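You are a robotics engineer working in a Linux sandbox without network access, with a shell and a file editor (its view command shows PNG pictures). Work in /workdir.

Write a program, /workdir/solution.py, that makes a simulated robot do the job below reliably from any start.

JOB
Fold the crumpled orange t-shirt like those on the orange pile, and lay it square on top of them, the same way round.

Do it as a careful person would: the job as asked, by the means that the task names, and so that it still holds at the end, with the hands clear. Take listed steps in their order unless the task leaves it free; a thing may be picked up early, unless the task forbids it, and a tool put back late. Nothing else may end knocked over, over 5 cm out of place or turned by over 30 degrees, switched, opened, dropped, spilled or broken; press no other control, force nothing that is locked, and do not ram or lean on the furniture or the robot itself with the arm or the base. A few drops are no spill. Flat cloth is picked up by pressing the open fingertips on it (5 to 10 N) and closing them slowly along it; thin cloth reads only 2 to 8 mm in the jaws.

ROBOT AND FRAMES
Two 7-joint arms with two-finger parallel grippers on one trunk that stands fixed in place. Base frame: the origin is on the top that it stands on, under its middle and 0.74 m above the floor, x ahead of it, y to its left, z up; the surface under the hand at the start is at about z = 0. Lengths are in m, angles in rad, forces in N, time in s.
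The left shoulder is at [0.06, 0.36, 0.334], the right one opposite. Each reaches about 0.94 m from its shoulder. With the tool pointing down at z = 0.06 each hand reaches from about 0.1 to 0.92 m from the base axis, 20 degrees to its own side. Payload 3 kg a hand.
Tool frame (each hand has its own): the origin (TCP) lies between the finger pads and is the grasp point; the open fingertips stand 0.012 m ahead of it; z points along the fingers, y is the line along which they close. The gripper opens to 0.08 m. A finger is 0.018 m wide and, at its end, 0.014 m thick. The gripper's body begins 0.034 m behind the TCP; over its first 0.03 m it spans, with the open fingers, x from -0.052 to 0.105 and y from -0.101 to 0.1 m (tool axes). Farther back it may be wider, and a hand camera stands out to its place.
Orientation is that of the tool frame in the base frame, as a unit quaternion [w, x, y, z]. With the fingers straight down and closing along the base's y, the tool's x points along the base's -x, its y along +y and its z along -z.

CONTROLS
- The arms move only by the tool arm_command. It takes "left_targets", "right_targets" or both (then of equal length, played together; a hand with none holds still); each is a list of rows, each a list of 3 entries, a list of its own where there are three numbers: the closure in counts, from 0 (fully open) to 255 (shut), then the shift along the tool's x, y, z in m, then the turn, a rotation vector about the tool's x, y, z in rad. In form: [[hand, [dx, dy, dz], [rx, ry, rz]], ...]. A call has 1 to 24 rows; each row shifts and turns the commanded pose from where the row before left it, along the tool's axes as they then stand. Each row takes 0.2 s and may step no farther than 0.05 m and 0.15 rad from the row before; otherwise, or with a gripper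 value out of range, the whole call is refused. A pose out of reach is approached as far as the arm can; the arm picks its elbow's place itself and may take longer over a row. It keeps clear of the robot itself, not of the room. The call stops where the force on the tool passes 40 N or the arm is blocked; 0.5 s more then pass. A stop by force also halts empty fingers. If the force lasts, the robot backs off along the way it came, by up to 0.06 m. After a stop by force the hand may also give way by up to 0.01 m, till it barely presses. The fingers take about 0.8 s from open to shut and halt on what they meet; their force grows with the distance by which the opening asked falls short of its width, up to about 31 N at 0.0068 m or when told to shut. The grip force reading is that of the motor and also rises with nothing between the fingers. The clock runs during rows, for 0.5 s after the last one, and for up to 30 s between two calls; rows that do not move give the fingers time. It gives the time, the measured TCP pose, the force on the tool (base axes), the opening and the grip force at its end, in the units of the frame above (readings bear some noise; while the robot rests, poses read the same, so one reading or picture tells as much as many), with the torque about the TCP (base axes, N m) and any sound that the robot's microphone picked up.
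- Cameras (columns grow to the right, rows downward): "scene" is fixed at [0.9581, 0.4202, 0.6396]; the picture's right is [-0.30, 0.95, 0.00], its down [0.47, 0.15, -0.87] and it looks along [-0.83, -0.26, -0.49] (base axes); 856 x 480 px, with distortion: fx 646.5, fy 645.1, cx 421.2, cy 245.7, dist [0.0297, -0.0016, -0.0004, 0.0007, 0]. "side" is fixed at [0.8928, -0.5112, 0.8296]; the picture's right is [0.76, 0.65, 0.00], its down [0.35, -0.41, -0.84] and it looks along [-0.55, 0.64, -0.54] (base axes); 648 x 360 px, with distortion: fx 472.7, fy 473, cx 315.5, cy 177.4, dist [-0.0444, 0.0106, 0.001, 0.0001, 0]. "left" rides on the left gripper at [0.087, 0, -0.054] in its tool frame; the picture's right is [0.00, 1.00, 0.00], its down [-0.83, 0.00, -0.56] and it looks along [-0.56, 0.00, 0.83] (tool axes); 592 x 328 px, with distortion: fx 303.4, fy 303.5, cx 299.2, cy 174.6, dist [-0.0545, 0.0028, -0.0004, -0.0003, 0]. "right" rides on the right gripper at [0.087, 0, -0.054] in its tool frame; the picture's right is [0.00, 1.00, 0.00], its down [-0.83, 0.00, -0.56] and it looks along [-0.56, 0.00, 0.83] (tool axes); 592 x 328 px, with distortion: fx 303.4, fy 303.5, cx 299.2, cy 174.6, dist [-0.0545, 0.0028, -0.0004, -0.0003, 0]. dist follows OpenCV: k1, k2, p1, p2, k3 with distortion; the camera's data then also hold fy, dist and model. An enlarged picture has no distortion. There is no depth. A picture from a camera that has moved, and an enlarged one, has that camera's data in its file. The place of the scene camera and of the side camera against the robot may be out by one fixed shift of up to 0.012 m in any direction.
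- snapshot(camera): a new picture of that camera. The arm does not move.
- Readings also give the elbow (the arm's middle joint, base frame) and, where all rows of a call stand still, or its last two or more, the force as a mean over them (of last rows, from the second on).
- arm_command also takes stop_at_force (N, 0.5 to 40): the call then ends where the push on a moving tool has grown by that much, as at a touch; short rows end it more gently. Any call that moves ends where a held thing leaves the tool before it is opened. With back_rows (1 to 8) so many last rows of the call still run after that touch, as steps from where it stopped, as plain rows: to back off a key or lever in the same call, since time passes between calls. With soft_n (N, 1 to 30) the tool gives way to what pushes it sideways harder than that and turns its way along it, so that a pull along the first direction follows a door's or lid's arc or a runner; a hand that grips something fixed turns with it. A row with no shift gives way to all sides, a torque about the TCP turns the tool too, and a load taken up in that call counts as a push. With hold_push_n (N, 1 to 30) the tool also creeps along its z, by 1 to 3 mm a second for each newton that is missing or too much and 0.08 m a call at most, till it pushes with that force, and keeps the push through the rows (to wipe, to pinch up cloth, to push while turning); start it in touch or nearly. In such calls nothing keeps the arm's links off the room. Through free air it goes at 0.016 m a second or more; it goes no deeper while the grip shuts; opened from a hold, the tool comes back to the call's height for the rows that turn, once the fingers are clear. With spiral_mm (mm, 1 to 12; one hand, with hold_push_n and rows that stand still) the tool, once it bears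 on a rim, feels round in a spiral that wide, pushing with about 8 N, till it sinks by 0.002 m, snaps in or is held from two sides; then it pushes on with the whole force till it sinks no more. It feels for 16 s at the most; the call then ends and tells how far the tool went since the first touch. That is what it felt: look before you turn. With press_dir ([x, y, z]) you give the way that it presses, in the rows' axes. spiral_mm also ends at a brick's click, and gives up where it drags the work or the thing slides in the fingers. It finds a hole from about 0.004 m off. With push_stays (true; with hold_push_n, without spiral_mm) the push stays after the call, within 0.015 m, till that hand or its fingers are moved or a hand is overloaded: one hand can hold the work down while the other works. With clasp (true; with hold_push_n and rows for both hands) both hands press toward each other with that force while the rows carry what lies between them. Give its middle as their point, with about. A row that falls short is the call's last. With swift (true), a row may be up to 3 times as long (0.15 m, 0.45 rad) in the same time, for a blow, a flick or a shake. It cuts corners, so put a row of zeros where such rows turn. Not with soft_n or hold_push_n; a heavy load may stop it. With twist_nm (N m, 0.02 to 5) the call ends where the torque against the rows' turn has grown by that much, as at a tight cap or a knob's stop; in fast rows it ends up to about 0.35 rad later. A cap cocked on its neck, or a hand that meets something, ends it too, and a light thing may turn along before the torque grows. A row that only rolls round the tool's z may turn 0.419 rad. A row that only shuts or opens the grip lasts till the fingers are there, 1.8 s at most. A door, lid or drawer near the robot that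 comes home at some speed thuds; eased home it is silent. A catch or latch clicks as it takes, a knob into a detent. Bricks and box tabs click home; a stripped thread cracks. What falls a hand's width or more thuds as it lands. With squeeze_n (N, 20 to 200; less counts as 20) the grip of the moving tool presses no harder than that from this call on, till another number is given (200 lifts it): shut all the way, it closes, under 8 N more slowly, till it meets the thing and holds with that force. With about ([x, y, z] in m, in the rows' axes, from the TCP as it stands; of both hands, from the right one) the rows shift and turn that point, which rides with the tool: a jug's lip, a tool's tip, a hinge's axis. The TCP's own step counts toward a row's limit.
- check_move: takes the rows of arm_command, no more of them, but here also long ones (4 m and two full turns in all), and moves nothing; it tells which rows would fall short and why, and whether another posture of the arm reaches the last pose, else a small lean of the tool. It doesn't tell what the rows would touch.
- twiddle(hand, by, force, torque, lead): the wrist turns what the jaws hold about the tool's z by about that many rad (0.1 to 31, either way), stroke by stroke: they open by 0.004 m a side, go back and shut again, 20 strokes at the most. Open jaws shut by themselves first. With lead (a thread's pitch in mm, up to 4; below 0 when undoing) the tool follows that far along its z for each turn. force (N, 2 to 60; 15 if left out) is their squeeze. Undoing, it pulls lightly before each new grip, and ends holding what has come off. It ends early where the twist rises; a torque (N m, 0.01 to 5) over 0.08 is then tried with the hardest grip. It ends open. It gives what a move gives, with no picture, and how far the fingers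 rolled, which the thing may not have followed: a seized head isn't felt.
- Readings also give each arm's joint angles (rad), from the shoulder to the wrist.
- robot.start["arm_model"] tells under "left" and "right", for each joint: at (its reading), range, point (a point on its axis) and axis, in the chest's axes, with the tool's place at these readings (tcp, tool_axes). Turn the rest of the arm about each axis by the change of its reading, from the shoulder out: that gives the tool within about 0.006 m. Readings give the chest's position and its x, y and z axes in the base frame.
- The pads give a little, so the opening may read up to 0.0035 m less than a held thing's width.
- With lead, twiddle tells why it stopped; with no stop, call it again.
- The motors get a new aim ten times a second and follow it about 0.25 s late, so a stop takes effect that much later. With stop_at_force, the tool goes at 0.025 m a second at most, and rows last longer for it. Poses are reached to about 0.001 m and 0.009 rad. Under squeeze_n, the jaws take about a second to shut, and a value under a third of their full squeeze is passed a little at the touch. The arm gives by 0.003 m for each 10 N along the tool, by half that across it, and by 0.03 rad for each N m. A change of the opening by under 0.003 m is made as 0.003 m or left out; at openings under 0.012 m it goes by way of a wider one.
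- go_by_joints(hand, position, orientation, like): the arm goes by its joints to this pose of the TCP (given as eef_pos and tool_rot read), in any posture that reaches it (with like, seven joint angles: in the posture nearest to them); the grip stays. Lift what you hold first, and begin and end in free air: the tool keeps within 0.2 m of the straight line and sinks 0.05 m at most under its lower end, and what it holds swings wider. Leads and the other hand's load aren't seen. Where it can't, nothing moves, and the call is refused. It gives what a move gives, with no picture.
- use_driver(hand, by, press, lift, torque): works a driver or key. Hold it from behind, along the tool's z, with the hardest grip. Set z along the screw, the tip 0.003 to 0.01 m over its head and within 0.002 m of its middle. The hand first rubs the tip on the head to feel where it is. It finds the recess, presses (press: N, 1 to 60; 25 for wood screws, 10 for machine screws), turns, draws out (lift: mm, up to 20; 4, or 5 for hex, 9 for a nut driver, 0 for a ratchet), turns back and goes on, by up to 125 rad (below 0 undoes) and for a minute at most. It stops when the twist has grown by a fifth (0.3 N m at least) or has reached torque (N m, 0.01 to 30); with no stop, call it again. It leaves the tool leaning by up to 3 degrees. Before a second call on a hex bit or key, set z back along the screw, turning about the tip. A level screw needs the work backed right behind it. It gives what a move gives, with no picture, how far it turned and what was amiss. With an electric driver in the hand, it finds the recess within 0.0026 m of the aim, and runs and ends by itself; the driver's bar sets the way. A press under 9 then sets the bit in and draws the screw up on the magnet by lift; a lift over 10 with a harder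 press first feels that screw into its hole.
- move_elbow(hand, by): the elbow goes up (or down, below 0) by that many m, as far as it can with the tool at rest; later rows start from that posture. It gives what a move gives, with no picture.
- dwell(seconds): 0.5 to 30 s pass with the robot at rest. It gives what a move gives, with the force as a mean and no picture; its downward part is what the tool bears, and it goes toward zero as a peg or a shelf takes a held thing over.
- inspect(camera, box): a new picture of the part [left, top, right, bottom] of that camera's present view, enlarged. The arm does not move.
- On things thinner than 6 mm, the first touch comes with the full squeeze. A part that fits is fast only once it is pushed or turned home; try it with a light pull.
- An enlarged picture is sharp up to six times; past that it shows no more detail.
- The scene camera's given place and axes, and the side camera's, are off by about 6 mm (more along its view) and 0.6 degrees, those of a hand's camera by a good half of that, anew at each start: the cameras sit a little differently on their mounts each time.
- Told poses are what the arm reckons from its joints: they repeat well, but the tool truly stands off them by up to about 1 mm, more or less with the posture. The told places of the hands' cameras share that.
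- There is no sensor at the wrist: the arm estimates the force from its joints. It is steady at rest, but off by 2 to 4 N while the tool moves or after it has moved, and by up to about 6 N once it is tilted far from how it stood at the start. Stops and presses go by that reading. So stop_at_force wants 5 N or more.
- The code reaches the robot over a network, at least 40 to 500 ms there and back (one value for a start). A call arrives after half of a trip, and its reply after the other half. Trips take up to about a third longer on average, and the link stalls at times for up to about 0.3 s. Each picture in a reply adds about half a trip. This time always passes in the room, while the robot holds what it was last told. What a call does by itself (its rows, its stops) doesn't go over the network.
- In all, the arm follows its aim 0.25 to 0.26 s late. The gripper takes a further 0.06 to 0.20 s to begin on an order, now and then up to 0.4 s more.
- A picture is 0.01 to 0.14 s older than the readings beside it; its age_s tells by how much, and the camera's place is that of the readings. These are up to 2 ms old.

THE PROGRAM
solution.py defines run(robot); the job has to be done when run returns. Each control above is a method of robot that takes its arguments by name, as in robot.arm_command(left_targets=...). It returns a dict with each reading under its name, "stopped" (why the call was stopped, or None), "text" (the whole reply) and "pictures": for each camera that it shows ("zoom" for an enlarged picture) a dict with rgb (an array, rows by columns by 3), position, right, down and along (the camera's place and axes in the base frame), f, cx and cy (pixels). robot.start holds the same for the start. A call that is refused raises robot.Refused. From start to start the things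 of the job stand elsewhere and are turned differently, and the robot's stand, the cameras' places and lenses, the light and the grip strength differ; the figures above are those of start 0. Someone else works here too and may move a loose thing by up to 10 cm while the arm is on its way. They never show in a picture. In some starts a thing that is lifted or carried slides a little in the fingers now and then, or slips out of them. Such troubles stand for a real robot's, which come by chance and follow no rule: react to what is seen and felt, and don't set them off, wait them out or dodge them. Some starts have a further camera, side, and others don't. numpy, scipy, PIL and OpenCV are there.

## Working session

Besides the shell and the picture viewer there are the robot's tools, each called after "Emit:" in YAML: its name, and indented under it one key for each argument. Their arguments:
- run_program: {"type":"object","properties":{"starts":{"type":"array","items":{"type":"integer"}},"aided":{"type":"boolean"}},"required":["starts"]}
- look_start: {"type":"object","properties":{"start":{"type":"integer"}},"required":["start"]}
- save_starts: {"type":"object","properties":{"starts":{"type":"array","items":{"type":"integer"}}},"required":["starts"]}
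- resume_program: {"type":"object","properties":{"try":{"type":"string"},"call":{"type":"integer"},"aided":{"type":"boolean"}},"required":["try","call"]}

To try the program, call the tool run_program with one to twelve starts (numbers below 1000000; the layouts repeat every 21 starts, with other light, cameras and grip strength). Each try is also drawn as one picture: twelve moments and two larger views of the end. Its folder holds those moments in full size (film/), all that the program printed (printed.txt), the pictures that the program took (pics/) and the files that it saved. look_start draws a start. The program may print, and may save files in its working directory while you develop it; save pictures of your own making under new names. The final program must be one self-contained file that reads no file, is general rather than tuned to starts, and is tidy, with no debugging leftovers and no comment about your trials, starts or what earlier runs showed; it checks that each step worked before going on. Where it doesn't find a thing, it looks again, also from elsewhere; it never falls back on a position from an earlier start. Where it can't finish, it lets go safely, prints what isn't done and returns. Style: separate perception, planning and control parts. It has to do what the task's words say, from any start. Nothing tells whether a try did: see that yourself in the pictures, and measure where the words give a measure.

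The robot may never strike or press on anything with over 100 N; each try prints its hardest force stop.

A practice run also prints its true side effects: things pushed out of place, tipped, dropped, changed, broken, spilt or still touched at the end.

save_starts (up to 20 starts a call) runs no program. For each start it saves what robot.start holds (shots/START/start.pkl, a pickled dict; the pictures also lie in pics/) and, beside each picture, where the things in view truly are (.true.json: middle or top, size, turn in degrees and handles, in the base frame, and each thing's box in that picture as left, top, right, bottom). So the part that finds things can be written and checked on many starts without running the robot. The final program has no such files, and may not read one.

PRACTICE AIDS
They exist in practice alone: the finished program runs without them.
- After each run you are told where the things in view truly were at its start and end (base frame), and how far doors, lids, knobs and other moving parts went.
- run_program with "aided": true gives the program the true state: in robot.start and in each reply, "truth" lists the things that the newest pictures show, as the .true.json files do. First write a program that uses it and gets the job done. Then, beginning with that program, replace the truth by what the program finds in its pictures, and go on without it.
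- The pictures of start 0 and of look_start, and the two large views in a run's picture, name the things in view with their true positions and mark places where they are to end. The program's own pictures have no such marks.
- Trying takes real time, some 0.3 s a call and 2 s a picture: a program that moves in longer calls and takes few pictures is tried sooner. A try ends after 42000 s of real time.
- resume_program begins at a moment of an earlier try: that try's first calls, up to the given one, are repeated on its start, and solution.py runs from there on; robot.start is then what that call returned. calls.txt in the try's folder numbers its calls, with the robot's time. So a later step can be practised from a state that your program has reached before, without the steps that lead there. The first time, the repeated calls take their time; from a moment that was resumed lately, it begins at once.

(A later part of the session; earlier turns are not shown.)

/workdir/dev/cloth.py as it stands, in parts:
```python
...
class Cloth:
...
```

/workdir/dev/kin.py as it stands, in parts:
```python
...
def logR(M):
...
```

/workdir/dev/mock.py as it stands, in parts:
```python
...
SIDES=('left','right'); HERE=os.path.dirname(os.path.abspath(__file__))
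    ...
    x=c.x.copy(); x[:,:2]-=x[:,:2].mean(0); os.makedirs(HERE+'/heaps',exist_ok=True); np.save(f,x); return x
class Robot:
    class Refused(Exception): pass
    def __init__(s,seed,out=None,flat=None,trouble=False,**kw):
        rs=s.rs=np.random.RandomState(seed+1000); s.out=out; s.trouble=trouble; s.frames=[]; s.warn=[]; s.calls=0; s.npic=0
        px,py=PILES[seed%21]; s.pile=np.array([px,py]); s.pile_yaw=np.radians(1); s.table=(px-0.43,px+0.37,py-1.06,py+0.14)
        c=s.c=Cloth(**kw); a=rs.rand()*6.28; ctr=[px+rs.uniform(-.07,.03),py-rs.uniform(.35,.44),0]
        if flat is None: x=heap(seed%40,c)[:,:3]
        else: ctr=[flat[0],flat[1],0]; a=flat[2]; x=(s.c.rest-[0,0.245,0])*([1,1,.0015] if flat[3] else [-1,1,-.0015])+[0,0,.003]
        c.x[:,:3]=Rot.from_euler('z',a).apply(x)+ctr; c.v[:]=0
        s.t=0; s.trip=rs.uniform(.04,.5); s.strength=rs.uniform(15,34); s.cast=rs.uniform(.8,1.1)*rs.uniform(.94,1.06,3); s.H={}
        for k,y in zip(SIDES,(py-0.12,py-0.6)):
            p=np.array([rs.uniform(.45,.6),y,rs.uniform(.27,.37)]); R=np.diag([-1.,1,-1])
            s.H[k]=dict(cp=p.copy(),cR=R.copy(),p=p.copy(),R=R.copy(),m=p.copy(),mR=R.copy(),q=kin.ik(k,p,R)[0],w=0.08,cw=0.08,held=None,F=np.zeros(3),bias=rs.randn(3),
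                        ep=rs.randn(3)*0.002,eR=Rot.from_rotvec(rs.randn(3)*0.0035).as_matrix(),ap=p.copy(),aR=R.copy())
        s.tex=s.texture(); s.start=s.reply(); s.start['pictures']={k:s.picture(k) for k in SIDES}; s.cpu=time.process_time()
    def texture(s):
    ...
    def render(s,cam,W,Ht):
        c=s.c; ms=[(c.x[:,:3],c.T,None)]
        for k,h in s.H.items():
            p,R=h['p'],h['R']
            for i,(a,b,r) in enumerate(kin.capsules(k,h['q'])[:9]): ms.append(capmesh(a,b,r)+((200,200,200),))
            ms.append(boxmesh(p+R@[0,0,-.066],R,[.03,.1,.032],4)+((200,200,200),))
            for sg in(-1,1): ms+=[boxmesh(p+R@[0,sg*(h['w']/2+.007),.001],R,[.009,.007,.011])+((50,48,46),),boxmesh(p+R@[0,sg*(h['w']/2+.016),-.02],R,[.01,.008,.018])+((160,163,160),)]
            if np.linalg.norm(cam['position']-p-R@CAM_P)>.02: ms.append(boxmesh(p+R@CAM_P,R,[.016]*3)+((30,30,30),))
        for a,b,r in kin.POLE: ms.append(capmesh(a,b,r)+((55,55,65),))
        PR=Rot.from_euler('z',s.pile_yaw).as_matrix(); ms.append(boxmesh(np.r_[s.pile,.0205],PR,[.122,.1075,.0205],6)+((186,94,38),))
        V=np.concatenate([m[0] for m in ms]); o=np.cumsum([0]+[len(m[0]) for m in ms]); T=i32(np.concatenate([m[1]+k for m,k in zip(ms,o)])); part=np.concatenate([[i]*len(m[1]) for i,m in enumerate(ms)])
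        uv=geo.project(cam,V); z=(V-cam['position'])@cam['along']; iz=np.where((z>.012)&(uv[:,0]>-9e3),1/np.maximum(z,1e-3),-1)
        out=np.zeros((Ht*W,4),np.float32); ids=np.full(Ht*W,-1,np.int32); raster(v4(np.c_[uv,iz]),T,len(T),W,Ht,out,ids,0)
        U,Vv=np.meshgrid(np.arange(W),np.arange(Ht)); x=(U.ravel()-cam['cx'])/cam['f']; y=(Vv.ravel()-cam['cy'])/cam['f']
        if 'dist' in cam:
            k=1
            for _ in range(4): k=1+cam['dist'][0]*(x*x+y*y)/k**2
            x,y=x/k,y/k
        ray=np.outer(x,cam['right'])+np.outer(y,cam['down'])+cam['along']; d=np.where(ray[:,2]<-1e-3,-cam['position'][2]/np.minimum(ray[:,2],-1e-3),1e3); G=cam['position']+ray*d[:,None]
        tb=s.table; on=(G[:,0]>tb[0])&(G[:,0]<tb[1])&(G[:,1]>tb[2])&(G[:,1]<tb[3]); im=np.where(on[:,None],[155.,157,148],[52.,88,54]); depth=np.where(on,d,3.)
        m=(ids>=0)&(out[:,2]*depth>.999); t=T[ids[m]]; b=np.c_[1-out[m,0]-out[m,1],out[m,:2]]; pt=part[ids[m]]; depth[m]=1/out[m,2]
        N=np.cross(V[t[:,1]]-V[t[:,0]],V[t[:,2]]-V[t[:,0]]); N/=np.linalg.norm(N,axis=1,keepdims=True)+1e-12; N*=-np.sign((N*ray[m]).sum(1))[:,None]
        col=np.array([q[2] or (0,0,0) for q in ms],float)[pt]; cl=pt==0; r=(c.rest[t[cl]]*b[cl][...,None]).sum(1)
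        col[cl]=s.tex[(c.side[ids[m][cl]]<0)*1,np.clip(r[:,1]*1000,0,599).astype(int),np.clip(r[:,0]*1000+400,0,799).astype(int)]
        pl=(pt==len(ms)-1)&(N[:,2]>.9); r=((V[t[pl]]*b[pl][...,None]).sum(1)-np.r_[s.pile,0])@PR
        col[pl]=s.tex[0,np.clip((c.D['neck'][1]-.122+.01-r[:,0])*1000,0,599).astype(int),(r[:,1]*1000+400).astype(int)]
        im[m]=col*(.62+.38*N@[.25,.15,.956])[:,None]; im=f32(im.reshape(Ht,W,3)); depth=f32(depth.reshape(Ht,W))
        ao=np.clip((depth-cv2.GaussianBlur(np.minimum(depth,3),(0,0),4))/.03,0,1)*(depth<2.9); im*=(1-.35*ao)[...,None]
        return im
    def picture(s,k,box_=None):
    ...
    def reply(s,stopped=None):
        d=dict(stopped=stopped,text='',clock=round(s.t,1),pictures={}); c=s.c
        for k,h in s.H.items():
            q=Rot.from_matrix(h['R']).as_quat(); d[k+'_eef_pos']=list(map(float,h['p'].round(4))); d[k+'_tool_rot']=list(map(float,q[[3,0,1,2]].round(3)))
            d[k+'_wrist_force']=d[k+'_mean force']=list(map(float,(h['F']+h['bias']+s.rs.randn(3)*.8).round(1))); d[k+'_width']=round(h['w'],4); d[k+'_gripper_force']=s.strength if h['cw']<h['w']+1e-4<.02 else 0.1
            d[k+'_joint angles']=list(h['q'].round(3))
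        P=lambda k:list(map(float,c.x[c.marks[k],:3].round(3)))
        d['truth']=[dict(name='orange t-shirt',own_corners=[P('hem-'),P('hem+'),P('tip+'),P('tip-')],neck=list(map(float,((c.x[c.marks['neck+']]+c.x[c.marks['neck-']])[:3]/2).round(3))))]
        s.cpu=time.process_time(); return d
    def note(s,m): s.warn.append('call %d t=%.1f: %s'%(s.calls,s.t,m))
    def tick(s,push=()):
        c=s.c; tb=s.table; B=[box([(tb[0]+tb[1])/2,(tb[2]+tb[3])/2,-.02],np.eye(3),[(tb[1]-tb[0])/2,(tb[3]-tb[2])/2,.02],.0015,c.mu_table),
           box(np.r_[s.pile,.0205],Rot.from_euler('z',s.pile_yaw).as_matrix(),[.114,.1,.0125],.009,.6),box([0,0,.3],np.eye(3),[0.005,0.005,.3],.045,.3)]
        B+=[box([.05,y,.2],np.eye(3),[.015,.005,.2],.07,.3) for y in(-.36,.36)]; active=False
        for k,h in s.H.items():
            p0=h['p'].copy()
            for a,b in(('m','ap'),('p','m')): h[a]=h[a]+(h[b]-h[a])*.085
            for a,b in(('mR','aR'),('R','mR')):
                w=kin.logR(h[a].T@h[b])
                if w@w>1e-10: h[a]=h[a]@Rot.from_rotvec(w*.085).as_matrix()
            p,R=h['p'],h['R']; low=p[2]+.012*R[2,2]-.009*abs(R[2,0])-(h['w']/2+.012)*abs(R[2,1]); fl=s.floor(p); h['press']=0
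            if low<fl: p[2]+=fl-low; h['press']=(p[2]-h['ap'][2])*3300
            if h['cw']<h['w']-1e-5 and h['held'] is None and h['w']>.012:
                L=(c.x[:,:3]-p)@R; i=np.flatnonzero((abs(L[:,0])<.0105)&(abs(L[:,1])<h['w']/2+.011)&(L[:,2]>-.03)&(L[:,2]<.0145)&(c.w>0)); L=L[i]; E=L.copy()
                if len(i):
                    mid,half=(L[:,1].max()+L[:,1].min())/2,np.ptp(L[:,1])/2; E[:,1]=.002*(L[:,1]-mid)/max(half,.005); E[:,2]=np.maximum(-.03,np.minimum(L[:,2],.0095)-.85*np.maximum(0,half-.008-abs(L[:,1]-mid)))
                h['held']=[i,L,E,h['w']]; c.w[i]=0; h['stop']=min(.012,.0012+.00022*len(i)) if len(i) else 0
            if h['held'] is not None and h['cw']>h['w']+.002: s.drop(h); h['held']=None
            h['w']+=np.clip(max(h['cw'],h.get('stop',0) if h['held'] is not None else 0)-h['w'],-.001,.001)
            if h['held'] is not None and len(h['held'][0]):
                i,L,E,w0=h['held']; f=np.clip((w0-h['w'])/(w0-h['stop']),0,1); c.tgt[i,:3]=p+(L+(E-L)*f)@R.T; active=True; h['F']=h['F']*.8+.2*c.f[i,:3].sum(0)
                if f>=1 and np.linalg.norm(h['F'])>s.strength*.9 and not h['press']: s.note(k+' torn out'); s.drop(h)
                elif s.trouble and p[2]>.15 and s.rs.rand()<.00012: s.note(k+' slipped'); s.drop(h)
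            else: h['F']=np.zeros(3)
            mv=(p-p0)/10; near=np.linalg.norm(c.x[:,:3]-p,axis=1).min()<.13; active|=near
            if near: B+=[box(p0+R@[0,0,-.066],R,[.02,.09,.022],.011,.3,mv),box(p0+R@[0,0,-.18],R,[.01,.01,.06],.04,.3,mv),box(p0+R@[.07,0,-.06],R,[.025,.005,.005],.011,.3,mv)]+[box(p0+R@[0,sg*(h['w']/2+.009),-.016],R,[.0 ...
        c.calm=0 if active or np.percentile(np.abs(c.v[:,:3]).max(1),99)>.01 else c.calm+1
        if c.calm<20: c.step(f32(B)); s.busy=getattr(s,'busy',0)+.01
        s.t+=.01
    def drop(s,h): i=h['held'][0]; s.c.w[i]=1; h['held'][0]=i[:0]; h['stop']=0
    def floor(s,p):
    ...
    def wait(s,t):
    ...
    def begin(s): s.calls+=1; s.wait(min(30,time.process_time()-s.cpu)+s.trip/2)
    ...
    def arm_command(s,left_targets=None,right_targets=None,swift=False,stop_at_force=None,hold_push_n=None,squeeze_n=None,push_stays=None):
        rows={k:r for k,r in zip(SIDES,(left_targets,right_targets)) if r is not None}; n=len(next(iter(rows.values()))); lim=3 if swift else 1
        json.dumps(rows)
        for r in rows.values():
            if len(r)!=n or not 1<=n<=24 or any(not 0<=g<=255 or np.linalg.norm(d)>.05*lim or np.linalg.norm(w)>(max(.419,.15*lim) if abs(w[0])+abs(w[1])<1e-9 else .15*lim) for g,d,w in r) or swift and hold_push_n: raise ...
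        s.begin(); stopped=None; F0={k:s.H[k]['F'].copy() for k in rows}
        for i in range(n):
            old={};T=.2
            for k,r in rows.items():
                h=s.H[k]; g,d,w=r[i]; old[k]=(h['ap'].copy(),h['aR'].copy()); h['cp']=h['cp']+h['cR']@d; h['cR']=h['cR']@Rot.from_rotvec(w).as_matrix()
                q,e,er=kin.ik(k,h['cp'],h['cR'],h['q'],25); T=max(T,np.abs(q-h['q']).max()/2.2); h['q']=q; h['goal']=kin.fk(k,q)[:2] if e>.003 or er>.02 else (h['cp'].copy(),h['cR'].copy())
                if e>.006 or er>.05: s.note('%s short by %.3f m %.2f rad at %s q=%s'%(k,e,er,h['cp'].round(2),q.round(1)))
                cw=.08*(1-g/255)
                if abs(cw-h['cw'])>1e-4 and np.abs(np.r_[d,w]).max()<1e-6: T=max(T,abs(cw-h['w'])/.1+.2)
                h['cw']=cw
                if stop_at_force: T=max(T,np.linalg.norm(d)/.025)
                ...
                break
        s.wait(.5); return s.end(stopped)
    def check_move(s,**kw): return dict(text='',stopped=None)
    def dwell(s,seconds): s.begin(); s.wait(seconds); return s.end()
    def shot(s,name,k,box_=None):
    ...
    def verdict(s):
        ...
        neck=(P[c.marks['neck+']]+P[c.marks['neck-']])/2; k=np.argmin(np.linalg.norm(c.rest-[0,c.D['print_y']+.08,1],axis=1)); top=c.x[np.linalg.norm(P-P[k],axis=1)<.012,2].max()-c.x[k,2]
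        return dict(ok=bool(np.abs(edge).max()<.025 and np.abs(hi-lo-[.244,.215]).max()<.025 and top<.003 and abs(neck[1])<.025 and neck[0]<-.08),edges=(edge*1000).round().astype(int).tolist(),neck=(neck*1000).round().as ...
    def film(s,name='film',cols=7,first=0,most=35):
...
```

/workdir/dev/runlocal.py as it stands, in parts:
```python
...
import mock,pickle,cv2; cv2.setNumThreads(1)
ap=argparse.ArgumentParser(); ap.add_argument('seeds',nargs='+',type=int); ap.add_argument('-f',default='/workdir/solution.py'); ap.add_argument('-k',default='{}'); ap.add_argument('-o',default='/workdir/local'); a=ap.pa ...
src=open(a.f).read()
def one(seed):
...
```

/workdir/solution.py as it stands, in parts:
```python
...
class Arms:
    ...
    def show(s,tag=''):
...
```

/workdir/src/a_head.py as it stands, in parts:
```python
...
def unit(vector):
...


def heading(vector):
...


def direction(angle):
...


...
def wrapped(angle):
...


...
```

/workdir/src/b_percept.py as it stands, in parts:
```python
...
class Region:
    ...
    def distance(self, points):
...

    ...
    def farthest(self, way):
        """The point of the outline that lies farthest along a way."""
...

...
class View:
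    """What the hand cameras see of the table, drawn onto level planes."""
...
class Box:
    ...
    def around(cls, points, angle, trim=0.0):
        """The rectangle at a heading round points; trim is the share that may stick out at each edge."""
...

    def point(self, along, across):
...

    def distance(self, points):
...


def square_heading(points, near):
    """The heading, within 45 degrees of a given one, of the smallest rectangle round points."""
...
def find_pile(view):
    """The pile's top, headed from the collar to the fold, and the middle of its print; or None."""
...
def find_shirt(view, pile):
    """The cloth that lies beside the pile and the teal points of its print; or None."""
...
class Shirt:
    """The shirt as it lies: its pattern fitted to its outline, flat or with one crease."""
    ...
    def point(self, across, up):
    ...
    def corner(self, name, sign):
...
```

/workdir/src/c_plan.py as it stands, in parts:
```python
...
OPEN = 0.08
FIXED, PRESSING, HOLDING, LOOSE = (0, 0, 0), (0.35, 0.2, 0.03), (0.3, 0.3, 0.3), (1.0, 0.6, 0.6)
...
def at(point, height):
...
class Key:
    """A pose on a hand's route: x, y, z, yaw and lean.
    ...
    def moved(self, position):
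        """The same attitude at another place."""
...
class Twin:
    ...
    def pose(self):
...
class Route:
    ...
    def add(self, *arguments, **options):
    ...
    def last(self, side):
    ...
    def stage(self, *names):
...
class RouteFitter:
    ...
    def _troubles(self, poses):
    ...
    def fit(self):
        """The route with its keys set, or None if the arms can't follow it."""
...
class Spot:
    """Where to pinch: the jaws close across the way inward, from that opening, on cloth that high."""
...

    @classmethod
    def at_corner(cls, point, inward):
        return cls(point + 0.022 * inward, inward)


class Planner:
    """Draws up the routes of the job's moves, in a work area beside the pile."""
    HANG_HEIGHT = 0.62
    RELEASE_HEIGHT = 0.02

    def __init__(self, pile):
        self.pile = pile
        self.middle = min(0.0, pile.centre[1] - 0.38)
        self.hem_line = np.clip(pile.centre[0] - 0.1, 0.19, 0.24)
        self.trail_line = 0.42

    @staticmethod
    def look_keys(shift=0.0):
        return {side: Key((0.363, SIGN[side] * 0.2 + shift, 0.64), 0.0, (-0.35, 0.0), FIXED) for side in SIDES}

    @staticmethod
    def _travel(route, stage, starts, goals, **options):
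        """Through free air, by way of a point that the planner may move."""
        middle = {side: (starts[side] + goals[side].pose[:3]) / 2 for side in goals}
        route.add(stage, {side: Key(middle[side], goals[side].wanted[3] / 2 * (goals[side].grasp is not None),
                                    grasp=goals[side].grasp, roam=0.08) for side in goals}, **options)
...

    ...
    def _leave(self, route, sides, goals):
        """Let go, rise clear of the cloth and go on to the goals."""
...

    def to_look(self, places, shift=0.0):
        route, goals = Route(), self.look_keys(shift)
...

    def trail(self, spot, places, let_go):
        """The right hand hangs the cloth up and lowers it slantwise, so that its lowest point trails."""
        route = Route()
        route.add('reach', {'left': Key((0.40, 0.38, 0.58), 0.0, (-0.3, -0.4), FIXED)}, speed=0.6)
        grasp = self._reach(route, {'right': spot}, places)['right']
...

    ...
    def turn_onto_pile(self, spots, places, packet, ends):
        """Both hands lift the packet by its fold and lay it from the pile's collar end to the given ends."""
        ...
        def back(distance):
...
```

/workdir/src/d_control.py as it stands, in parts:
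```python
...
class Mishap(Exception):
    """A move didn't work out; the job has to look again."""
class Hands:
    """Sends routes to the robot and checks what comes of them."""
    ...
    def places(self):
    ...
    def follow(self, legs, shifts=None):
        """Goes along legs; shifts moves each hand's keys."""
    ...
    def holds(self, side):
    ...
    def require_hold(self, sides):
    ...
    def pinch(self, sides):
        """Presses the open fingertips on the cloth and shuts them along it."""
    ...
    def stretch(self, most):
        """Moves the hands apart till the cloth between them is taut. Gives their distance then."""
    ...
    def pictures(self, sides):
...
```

```bash
cd /workdir; python3 - <<'E'
s=open('src/c_plan.py').read()
s=s.replace('''    @staticmethod
    def _travel(route, stage, starts, goals, **options):
        """Through free air, by way of a point that the planner may move."""
        middle = {side: (starts[side] + goals[side].pose[:3]) / 2 for side in goals}
        route.add(stage, {side: Key(middle[side], goals[side].wanted[3] / 2 * (goals[side].grasp is not None),
                                    grasp=goals[side].grasp, roam=0.08) for side in goals}, **options)
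        route.add(stage, goals, **options)

''','''    @staticmethod
    def aside_key(side):
        """Out of the other hand's way, looking at the work area."""
        return Key((0.40, SIGN[side] * 0.38, 0.58), 0.0, (-0.3, -SIGN[side] * 0.4), FIXED)

''')
s=s.replace("Key((0.40, 0.38, 0.58), 0.0, (-0.3, -0.4), FIXED)}","self.aside_key('left')}")
a=s.index('    def to_look('); b=s.index('    def trail(')
s=s[:a]+'''    @classmethod
    def to_look(cls, poses, shift=0.0):
        route, goals = Route(), cls.look_keys(shift)
        low = {side: pose for side, pose in poses.items() if pose[2] < 0.15}
        if low:
            route.add('leave', {side: Key(pose[:3], pose[3], pose[4:], FIXED) for side, pose in low.items()}, opening=0.05)
            route.add('leave', {side: route.last(side).moved(pose[:3] + [0, 0, 0.05]) for side, pose in low.items()}, speed=0.2)
        route.add('leave', {side: Key(at((poses[side][:2] + key.pose[:2]) / 2, max(poses[side][2], 0.4)), roam=0.08)
                            for side, key in goals.items()}, speed=0.6, opening=OPEN)
        route.add('leave', goals, speed=0.6)
        return route

    def put_down(self, poses, holding):
        """The hands that hold cloth lower it onto the work area; a free hand gets out of the way."""
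        route = Route()
        for side in set(SIDES) - set(holding):
            route.add('lay', {side: Key(poses[side][:3] + [0, 0, 0.08], poses[side][3], poses[side][4:])})
            route.add('lay', {side: self.aside_key(side)}, opening=OPEN)
        shift = [self.trail_line, self.middle] - np.mean([poses[side][:2] for side in holding], axis=0)
        for height in (max(poses[side][2] for side in holding), 0.07):
            route.add('lay', {side: Key(at(poses[side][:2] + shift, height)) for side in holding}, speed=0.25)
        self._leave(route, holding, None)
        return route

'''+s[b:]
open('src/c_plan.py','w').write(s)
E
cat > src/e_job.py <<'E'
# ======================================================================== the job

PACKET = np.array([0.24, 0.21])     # length and width of a folded shirt
SIDE_LOOP = 0.007                   # cloth that the bend of a fold takes up
CROSS_LOOP = 0.004


class Job:
    MOST_MOVES = 14

    def __init__(self, robot):
        self.hands = Hands(robot)
        self.planner = self.pile = self.pile_print = None

    # ---- looking

    def look(self, shift=0.0):
        goals = Planner.look_keys(shift)
        if any(abs(self.hands.aim[side] - goals[side].pose).max() > 0.01 for side in SIDES):
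            self.hands.follow(self.fitted(Planner.to_look(self.hands.aim, shift)).legs)
        return View(self.hands.pictures(SIDES))

    def survey(self):
        """Finds the pile and the shirt beside it, looking from other places too if need be."""
        for shift in (0.0, 0.12, -0.12):
            view = self.look(shift)
            pile = find_pile(view)
            if pile:
                self.pile, self.pile_print = pile
                self.planner = Planner(self.pile)
            found = self.pile and find_shirt(view, self.pile)
            if found:
                return found
        raise Mishap('the shirt is not to be seen beside its pile')

    def fitted(self, route):
        if not self.hands.fit(route, self.pile):
            raise Mishap('the arms cannot follow the route')
        return route

    def take(self, route, sides):
        """Reaches for the cloth, pinches it and lifts it."""
        self.hands.follow(route.stage('reach'))
        self.hands.pinch(sides)
        self.hands.follow(route.stage('lift'))
        self.hands.require_hold(sides)

    # ---- spreading the shirt

    def trailing_end(self):
        found = find_shirt(View(self.hands.pictures(['left'])), self.pile)
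        if not found:
            raise Mishap('the trailing cloth is not to be seen')
        end = found[0].farthest(LEFTWARD)
        return Spot.at_corner(end, found[0].inward(end, radius=0.06))

    def untangle(self, region):
        """Whatever it hangs from, the lowest point of a shirt is a corner. Twice over, that gives
        two corners far apart, by which it is laid down with a single crease.
        """
        spread = np.linalg.eigh(np.cov(region.points.T))[1][:, 1]
        end = region.farthest(spread * -np.sign(spread[1]))
        spot = Spot(end + 0.025 * region.inward(end), region.inward(end), opening=OPEN)
        for let_go in (True, False):
            route = self.fitted(self.planner.trail(spot, self.hands.places, let_go))
            self.take(route, ['right'])
            self.hands.follow(route.stage('lay', 'leave'))
            spot = self.trailing_end()
        self.hands.require_hold(['right'])
        held = self.hands.places['right']
        length = held[2] + np.linalg.norm(held[:2] - spot.point)
        span = float(np.clip(0.85 * length, 0.28, 0.47))
        self.hang_and_lay(self.fitted(self.planner.spread({'left': spot}, self.hands.places, span, 0.27, False)),
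                          ['left'], span, 0.6)

    def hang_and_lay(self, route, sides, span, most):
        self.take(route, sides)
        widened = self.hands.stretch(most) - 0.012 - span
        self.hands.follow(route.stage('lay'), {side: at(SIGN[side] * widened / 2 * LEFTWARD, 0) for side in SIDES})
        self.hands.require_hold(SIDES)
        self.hands.follow(route.stage('leave'), {side: at(SIGN[side] * widened / 2 * LEFTWARD, 0) for side in SIDES})

    def lay_again(self, shirt):
        """Lays the shirt down by the best pair of its corners that can be taken. Tells whether there was one."""
        if shirt.misfit > 0.007:
            return False
        for pair in corner_pairs(shirt):
            corners = [shirt.corner(*name) for name in pair.names]
            if not all(corner.free for corner in corners):
                continue
            spots = {side: Spot.at_corner(corner.point, corner.inward) for side, corner in zip(SIDES, corners)}
            route = self.planner.spread(spots, self.hands.places, pair.span - 0.07, pair.depth, pair.final)
            if self.hands.fit(route, self.pile):
                self.hang_and_lay(route, SIDES, pair.span - 0.07, pair.span + 0.01)
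                return True
        return False

    # ---- folding it

    def carry(self, routes):
        """Follows the easiest of some routes from the pinch to its end."""
        routes = [route for route in routes if self.hands.fit(route, self.pile)]
        if not routes:
            raise Mishap('the arms cannot follow the route')
        route = min(routes, key=lambda route: route.cost)
        self.take(route, SIDES)
        self.hands.follow(route.stage('lay'))
        self.hands.require_hold(SIDES)
        self.hands.follow(route.stage('leave'))

    def fold_side(self, shirt, sign, width):
        """Folds a side in, so that the cloth reaches only that far from the shirt's middle."""
        corners = [shirt.corner(name, sign) for name in ('hem', 'sleeve')]
        if not all(corner.free for corner in corners):
            raise Mishap('a corner is not where it was')
        crease = shirt.point(sign * (width + SIDE_LOOP), 0)
        inward = unit(shirt.point(0, 0) - crease)
        up = unit(shirt.point(0, 1) - shirt.point(0, 0))
        spots = [Spot.at_corner(corners[0].point, unit(inward + up)), Spot.at_corner(corners[1].point, corners[1].inward)]
        turns = [wrapped(heading(up - inward) - heading(up + inward)), 0.0]
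        self.carry(self.planner.fold(dict(zip(order, spots)), self.hands.places, crease, inward, dict(zip(order, turns)))
                   for order in (SIDES, SIDES[::-1]))
        shirt.region = self.survey()[0]
        return -(shirt.region.points - shirt.point(0, 0)) @ inward

    def measure(self, region, angle, size, tolerance):
        box = Box.around(region.points, square_heading(region.points, angle), trim=0.03)
        if (abs(box.size - size) > tolerance).any() or box.distance(region.outline).max() > tolerance:
            raise Mishap(f'the folded shirt measures {box.size[0]:.3f} by {box.size[1]:.3f} m')
        return box

    def end_spots(self, box, height):
        """Spots at both corners of a folded shirt's near end, with the jaws closing across that end."""
        return {side: Spot(box.point(0.018 - box.size[0] / 2, SIGN[side] * (box.size[1] / 2 - 0.022)),
                           direction(box.angle - SIGN[side] * np.pi / 2), height) for side in SIDES}

    def fold(self, shirt):
        angle = heading(shirt.point(0, 1) - shirt.point(0, 0))
        reach = self.fold_side(shirt, 1, PACKET[1] / 2)
        self.fold_side(shirt, -1, PACKET[1] / 2 - (np.quantile(reach, 0.97) + 0.006 - PACKET[1] / 2) / 2)
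        strip = self.measure(shirt.region, angle, [LENGTH - 0.01, PACKET[1]], 0.035)
        up = direction(strip.angle)
        crease = shirt.region.farthest(up) - up * (PACKET[0] + CROSS_LOOP)
        self.carry([self.planner.fold(self.end_spots(strip, 0.003), self.hands.places, crease, up, dict.fromkeys(SIDES, 0.0))])
        return self.measure(self.survey()[0], strip.angle, PACKET, 0.035)

    def place(self, packet):
        spots = self.end_spots(packet, 0.008)
        for shortfall in (0.0, 0.01, 0.02, 0.03):
            ends = {side: self.pile.point(packet.size[0] / 2 - 0.018, SIGN[side] * (packet.size[1] / 2 - 0.022))
                    - shortfall * unit(self.pile.centre - self.hands.model.shoulders[1, :2]) for side in SIDES}
            route = self.hands.fit(self.planner.turn_onto_pile(spots, self.hands.places, packet, ends), self.pile)
            if route:
                return self.carry([route])
        raise Mishap('the pile is out of reach')

    # ---- the whole

    def recover(self):
        """Puts down what the hands hold."""
        holding = [side for side in SIDES if self.hands.holds(side)]
        if holding and max(self.hands.places[side][2] for side in holding) > 0.08:
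            route = self.planner.put_down(self.hands.aim, holding)
            self.hands.fit(route, self.pile)
            self.hands.follow(route.legs)

    def advance(self):
        """Makes the next move that the shirt's state calls for. Tells whether the job is done."""
        region, teal = self.survey()
        shirt = Shirt(region, teal) if region.area > 0.33 * SHIRT.area else None
        if shirt and ready_to_fold(shirt):
            self.place(self.fold(shirt))
            self.look()
            return True
        if not (shirt and self.lay_again(shirt)):
            self.untangle(region)
        return False

    def run(self):
        problem = 'the shirt does not come to lie flat'
        for _ in range(self.MOST_MOVES):
            try:
                self.recover()
                if self.advance():
                    print('The shirt lies folded on its pile.')
                    return
            except Mishap as mishap:
                problem = mishap
                print('Trying again:', mishap)
        print('Not done: the shirt is not folded on its pile;', problem)


def run(robot):
    Job(robot).run()
E
cat >> src/c_plan.py <<'E'
@dataclass
class Pair:
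    """Corners for the left and the right hand, their distance, and how deep the cloth hangs from them."""
    names: tuple
    span: float
    depth: float
    final: bool = False


def corner_pairs(shirt):
    """The pairs of corners by which to lay the shirt down, best first.

    With the wearer's left in the left hand, the hem pair ends face down with the collar away.
    A side's pair turns the shirt by a quarter where the hands can't take it that way round.
    """
    upright = 1 if shirt.point(*PATTERN['hem'])[1] > shirt.point(*np.multiply(PATTERN['hem'], [-1, 1]))[1] else -1
    left = shirt.left or upright

    def level(sign):
        return [Pair((('hem', sign), ('hem', -sign)), 0.33, LENGTH - 0.015, sign == left),
                Pair((('sleeve', sign), ('sleeve', -sign)), 0.51, PATTERN['sleeve'][1])]

    sides = [Pair((('hem', sign), ('sleeve', sign))[::order], 0.35, 0.42) for sign in (1, -1) for order in (1, -1)]
    sides.sort(key=lambda pair: np.subtract(*[shirt.corner(*name).point[1] for name in pair.names[::-1]]))
    return level(left) + sides + level(-left)


def ready_to_fold(shirt):
    """Whether the shirt lies flat and face down, with its collar away from the robot."""
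    up = shirt.point(0, 1) - shirt.point(0, 0)
    return shirt.spread and shirt.left == -1 and abs(heading(up)) < 0.35


E
python3 - <<'E'
s=open('/workdir/dev/mock.py').read()
# readings / arm model
s=s.replace("class Robot:",'''FLIP={'right':np.array([1,1,1,-1,1,-1,1.]),'left':np.array([-1,1,-1,-1,-1,-1,-1.])}; OFF=np.array([0,0,0,0,0,np.pi,np.pi/4])
def reading(k,q): return (q-OFF)*FLIP[k]
RANGE=[[-2.86234,2.86234],[-1.72788,1.72788],[-2.86234,2.86234],[0.10472,3.03687],[-2.86234,2.86234],[-0.57596,3.12414],[-3.64774,2.07694]]
def arm_model(k,q):
    p,R,P,Z=kin.fk(k,q); o=[0,0,.334]
    return dict(at=reading(k,q).tolist(),range=RANGE,point=(P-o).tolist(),axis=(Z*FLIP[k][:,None]).tolist(),tcp=(p-o).tolist(),tool_axes=R.T.tolist())
def track(k,q,p,R):
    p0,R0,_,_=kin.fk(k,q); w=kin.logR(R0.T@R); n=int(max(np.linalg.norm(p-p0)/.02,np.linalg.norm(w)/.08))+1
    for i in range(1,n+1):
        g,G=p0+(p-p0)*i/n,R0@Rot.from_rotvec(w*i/n).as_matrix()
        for _ in range(3):
            a,A,P,Z=kin.fk(k,q); e=np.r_[g-a,kin.logR(G@A.T)]; J=np.vstack([np.cross(Z,a-P).T,Z.T]); q=np.clip(q+J.T@np.linalg.solve(J@J.T+1e-4*np.eye(6),e),kin.LO,np.minimum(kin.HI,[9,9,9,-.47,9,9,9]))
    a,A,_,_=kin.fk(k,q); return q,np.linalg.norm(a-p),np.linalg.norm(kin.logR(R@A.T))
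class Robot:''')
s=s.replace("s.start['pictures']={k:s.picture(k) for k in SIDES};","s.start['pictures']={}; s.start.update({'arm_model':{k:arm_model(k,s.H[k]['q']) for k in SIDES},'chest position':[0,0,.334],'chest axes':np.eye(3).tolist()});")
s=s.replace("list(h['q'].round(3))","list(reading(k,h['q']).round(3))")
s=s.replace("q,e,er=kin.ik(k,h['cp'],h['cR'],h['q'],25);","q,e,er=track(k,h['q'],h['cp'],h['cR']);")
s=s.replace("if e>.006 or er>.05: s.note(","if e>.006 or er>.05: short=True; h['cp'],h['cR']=h['goal'][0].copy(),h['goal'][1].copy(); s.note(")
s=s.replace("s.begin(); stopped=None; F0","s.begin(); stopped=None; short=False; F0")
s=s.replace("                break\n        s.wait(.5)","                break\n            if short: break\n        s.wait(.5)")
# facing texture
s=s.replace("N/=np.linalg.norm(N,axis=1,keepdims=True)+1e-12; N*=","N/=np.linalg.norm(N,axis=1,keepdims=True)+1e-12; back=(N*ray[m]).sum(1)>0; N*=")
s=s.replace("s.tex[(c.side[ids[m][cl]]<0)*1,","s.tex[(c.side[ids[m][cl]]<0)*1 if c.layers==2 else back[cl]*1,")
s=s.replace("h['stop']=min(.012,.0012+.00022*len(i))","h['stop']=min(.012,.002+.0004*len(i))")
s=s.replace("        return dict(ok=bool(","        if c.layers==1: top=max(0,top-.003)+(c.N[k,2]<.5)\n        return dict(ok=bool(")
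s=s.replace("c=s.c=Cloth(**kw);","kw.setdefault('bendk',np.exp(rs.uniform(np.log(.012),np.log(.033)))); c=s.c=Cloth(**kw);")
s=s.replace("    def dwell(s,seconds)","""    def move_elbow(s,hand,by):
        s.begin(); h=s.H[hand]; h['q']=kin.ik(hand,h['cp'],h['cR'],np.r_[h['q'][:2],h['q'][2]*.5,h['q'][3:]],80,.1)[0]; s.wait(1.5); return s.end()
    def dwell(s,seconds)""")
s=s.replace("[.114,.1,.0125],.009,.6)","[.108,.094,.0125],.009,.6)").replace("[.122,.1075,.0205],6)","[.116,.1,.0205],6)").replace("c.D['neck'][1]-.122+.01-r[:,0]","c.D['neck'][1]-.116-r[:,0]")
s=s.replace("        c=s.c; tb=s.table; B=[","        c=s.c; tb=s.table; B=[")
s=s.replace("            if low<fl:","""            cor=p+CORN@R.T
            if s.ticks%10==0 and any(q[2]<s.floor(q) for q in cor): s.note(k+' hand body hits at %s'%p.round(2))
            if low<fl:""").replace("        s.t+=.01\n","        s.t+=.01; s.ticks+=1\n").replace("s.t=0; s.trip","s.t=0; s.ticks=0; s.trip")
s=s.replace("PILES=[","CORN=np.array([[x,y,-.034] for x in(-.025,.025) for y in(-.1,0,.1)]+[[.105,0,-.04]])\nPILES=[")
open('/workdir/dev/mock.py','w').write(s)
E
cat > dev/debug.py <<'E'


# ---- development only
import time as _time, pickle as _pickle
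_LOG = open('log.txt', 'w', buffering=1)
def log(*a): print(*a, file=_LOG)
def _r(v, n=3): return np.round(np.asarray(v, float), n).tolist()
def _wrap(cls, name, show=None):
    old = getattr(cls, name)
    def new(self, *a, **k):
        t = _time.process_time()
        if cls is Job: log('>>', name, 't=%.1f' % self.hands.state['clock'])
        out = old(self, *a, **k)
        if show: log('  ', name, show(self, out, a, k), 'cpu %.1f' % (_time.process_time() - t))
        return out
    setattr(cls, name, new)
def _sent(self, out, a, k):
    s = self.state; T = s.get('truth', []); T = T if isinstance(T, list) else T.get('things', [])
    t = [{k: v for k, v in t.items() if k in ('own_corners', 'neck', 'top_z')} for t in T if t['name'] == 'orange t-shirt']
    return '%d rows t=%.1f real=%.0f %s %s' % (len(a[0]), s['clock'], _time.time() - _T0, 'ok' if out else 'SHORT ' + str(s['stopped'])[:90], k) + ''.join(
        '\n        %s p=%s F=%s w=%.4f q=%s' % (h[0], _r(s[h + '_eef_pos']), _r(s[h + '_wrist_force'], 1), s[h + '_width'], _r(s[h + '_joint angles'], 1)) for h in SIDES if h in a[0][0]) + ('\n        %s' % t if t and _TRUTH else '')
def _fit(self, out, a, k):
    P = np.array([key.pose for key in self.keys])[None]; tr = self._troubles(P)[0]
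    return '%s cost %.1f n=%d T=%d worst %s at leg %.1f' % ('ok' if out else 'NONE', self.route.cost, self.free.sum(), len(self.times), _r(tr.max(0), 1), self.times[tr.max(1).argmax()])
_T0 = _time.time(); _TRUTH = False
_wrap(Hands, '_send', _sent); _wrap(RouteFitter, 'fit', _fit)
_wrap(Hands, 'stretch', lambda s, o, a, k: '%.3f of %.3f' % (o, a[0]))
_wrap(Shirt, '__init__', lambda s, o, a, k: 'area %.2f flat %.1f/%.0f misfit %.1f left %d lie %s %s' % (s.region.area / SHIRT.area, s.flat_errors.mean() * 1e3, s.flat_errors.max() * 1e3, s.misfit * 1e3, s.left, _r(s.lie, 2), [(n[0], g, _r(c.point), bool(c.free)) for n in ('hem', 'sleeve') for g in (1, -1) for c in [s.corner(n, g)]]))
_wrap(Job, 'survey', lambda s, o, a, k: 'pile %s %.1f %s print %s' % (_r(s.pile.centre), np.degrees(s.pile.angle), _r(s.pile.size), _r(s.pile_print)))
_wrap(Job, 'measure', lambda s, o, a, k: '%s %.1f %s out %.3f' % (_r(o.centre), np.degrees(o.angle), _r(o.size), o.distance(a[0].outline).max()))
for _n in ('untangle', 'lay_again', 'fold_side', 'fold', 'place'): _wrap(Job, _n)
_wrap(Planner, 'spread', lambda s, o, a, k: '%s %s' % ({h: _r(p.point) for h, p in a[0].items()}, a[2:]))
_advance = Job.advance
def _limited(self):
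    if _time.time() - _T0 > _LIMIT: raise SystemExit
    return _advance(self)
Job.advance = _limited; _LIMIT = 6000
_run = run
def run(robot):
    try: _run(robot)
    except SystemExit: print('time limit')
E
cat > dev/build.sh <<'E'
#!/bin/bash
# build.sh [clean]
cd /workdir; cat src/[a-e]_*.py > dev/clean.py; cat dev/clean.py dev/debug.py > dev/cur.py
E
chmod +x dev/build.sh; dev/build.sh; sed -i "s#default='/workdir/solution.py'#default='/workdir/dev/cur.py'#" dev/runlocal.py; rm -rf local/*; timeout 550 python3 dev/runlocal.py 1 -k "dict(flat=(0.485,0,-1.57,False))"; cat local/1/printed.txt local/1/warn.txt; grep -v "^        " local/1/log.txt | cut -c1-220 | head -60
```

```text
1 sim 36s busy 9s real 28s {'ok': False, 'edges': [-19, -644, 216, -323], 'neck': [337, -486], 'top': 1.0, 'zmax': 0.001} warn 1 | Not done: the shirt is not folded on its pile; the arms cannot follow the route 
Trying again: the left hand holds no cloth
Trying again: a hand fell short
Trying again: the left hand holds no cloth
Trying again: the arms cannot follow the route
Trying again: the arms cannot follow the route
Trying again: the arms cannot follow the route
Trying again: the arms cannot follow the route
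Trying again: the arms cannot follow the route
Trying again: the arms cannot follow the route
Trying again: the arms cannot follow the route
Trying again: the arms cannot follow the route
Trying again: the arms cannot follow the route
Trying again: the arms cannot follow the route
Trying again: the arms cannot follow the route
Not done: the shirt is not folded on its pile; the arms cannot follow the route
call 6 t=19.3: left short by 0.000 m 0.07 rad at [ 0.3  -0.02  0.33] q=[-0.4 -0.4 -0.6 -2.4 -0.2  2.1  2.9]>> survey t=0.0
   fit ok cost 0.0 n=12 T=5 worst [0.0, 0.0, 0.0, 0.0, 0.0, 0.0] at leg 0.5 cpu 0.2
   _send 5 rows t=1.8 real=0 ok {}
   survey pile [0.371, 0.477] 0.0 [0.234, 0.206] print [0.431, 0.479] cpu 1.4
   __init__ area 0.96 flat 3.7/19 misfit 3.7 left -1 lie [0.24, -0.01, 4.71, 0.0, 1.0, 0.03, 0.0, 0.0] [('h', 1, [0.246, -0.178], True), ('h', -1, [0.242, 0.164], True), ('s', 1, [0.59, -0.266], True), ('s', -1, [0.592, 
>> fold t=1.8
>> fold_side t=1.8
   fit ok cost 2.5 n=72 T=31 worst [0.8, 0.0, 0.1, 0.0, 0.0, 0.0, 0.0, 0.0] at leg 8.0 cpu 3.4
   fit ok cost 4.5 n=72 T=35 worst [0.2, 0.0, 0.1, 0.0, 0.0, 0.0, 0.0, 0.0] at leg 4.0 cpu 5.8
   _send 13 rows t=15.4 real=12 ok {}
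   _send 5 rows t=17.4 real=14 ok {'hold_push_n': 7}
>> survey t=17.4
   fit ok cost 0.1 n=12 T=13 worst [0.4, 0.0, 0.0, 0.0, 0.0, 0.0, 0.0, 0.0] at leg 1.0 cpu 0.1
   _send 17 rows t=20.0 real=15 SHORT None {}
>> survey t=20.0
   fit ok cost 0.0 n=12 T=9 worst [0.0, 0.0, 0.0, 0.0, 0.0, 0.0, 0.0, 0.0] at leg 0.2 cpu 0.3
   _send 11 rows t=23.1 real=15 ok {}
   survey pile [0.372, 0.477] 0.9 [0.234, 0.204] print [0.431, 0.479] cpu 1.4
   __init__ area 0.96 flat 3.8/19 misfit 3.8 left -1 lie [0.24, -0.01, 4.71, 0.0, 1.0, 0.03, 0.0, 0.0] [('h', 1, [0.242, -0.174], True), ('h', -1, [0.242, 0.162], True), ('s', 1, [0.59, -0.266], True), ('s', -1, [0.59, 0
>> fold t=23.1
>> fold_side t=23.1
   fit ok cost 0.6 n=72 T=31 worst [0.3, 0.1, 0.1, 0.0, 0.0, 0.0, 0.0, 0.0] at leg 8.0 cpu 2.5
   fit ok cost 0.6 n=72 T=35 worst [0.1, 0.0, 0.0, 0.0, 0.0, 0.0, 0.0, 0.0] at leg 1.8 cpu 3.7
   _send 13 rows t=33.4 real=25 ok {}
   _send 5 rows t=35.4 real=26 ok {'hold_push_n': 7}
>> survey t=35.4
   fit NONE cost 117.1 n=12 T=13 worst [0.7, 10.3, 0.0, 0.0, 0.0, 0.0, 0.0, 0.0] at leg 2.8 cpu 0.1
>> survey t=35.4
   fit NONE cost 117.1 n=12 T=13 worst [0.7, 10.3, 0.0, 0.0, 0.0, 0.0, 0.0, 0.0] at leg 2.8 cpu 0.1
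>> survey t=35.4
   fit NONE cost 117.1 n=12 T=13 worst [0.7, 10.3, 0.0, 0.0, 0.0, 0.0, 0.0, 0.0] at leg 2.8 cpu 0.1
>> survey t=35.4
   fit NONE cost 117.1 n=12 T=13 worst [0.7, 10.3, 0.0, 0.0, 0.0, 0.0, 0.0, 0.0] at leg 2.8 cpu 0.1
>> survey t=35.4
   fit NONE cost 117.1 n=12 T=13 worst [0.7, 10.3, 0.0, 0.0, 0.0, 0.0, 0.0, 0.0] at leg 2.8 cpu 0.1
>> survey t=35.4
   fit NONE cost 117.1 n=12 T=13 worst [0.7, 10.3, 0.0, 0.0, 0.0, 0.0, 0.0, 0.0] at leg 2.8 cpu 0.1
>> survey t=35.4
   fit NONE cost 117.1 n=12 T=13 worst [0.7, 10.3, 0.0, 0.0, 0.0, 0.0, 0.0, 0.0] at leg 2.8 cpu 0.1
>> survey t=35.4
   fit NONE cost 117.1 n=12 T=13 worst [0.7, 10.3, 0.0, 0.0, 0.0, 0.0, 0.0, 0.0] at leg 2.8 cpu 0.1
>> survey t=35.4
   fit NONE cost 117.1 n=12 T=13 worst [0.7, 10.3, 0.0, 0.0, 0.0, 0.0, 0.0, 0.0] at leg 2.8 cpu 0.1
>> survey t=35.4
   fit NONE cost 117.1 n=12 T=13 worst [0.7, 10.3, 0.0, 0.0, 0.0, 0.0, 0.0, 0.0] at leg 2.8 cpu 0.1
>> survey t=35.4
   fit NONE cost 117.1 n=12 T=13 worst [0.7, 10.3, 0.0, 0.0, 0.0, 0.0, 0.0, 0.0] at leg 2.8 cpu 0.1
```

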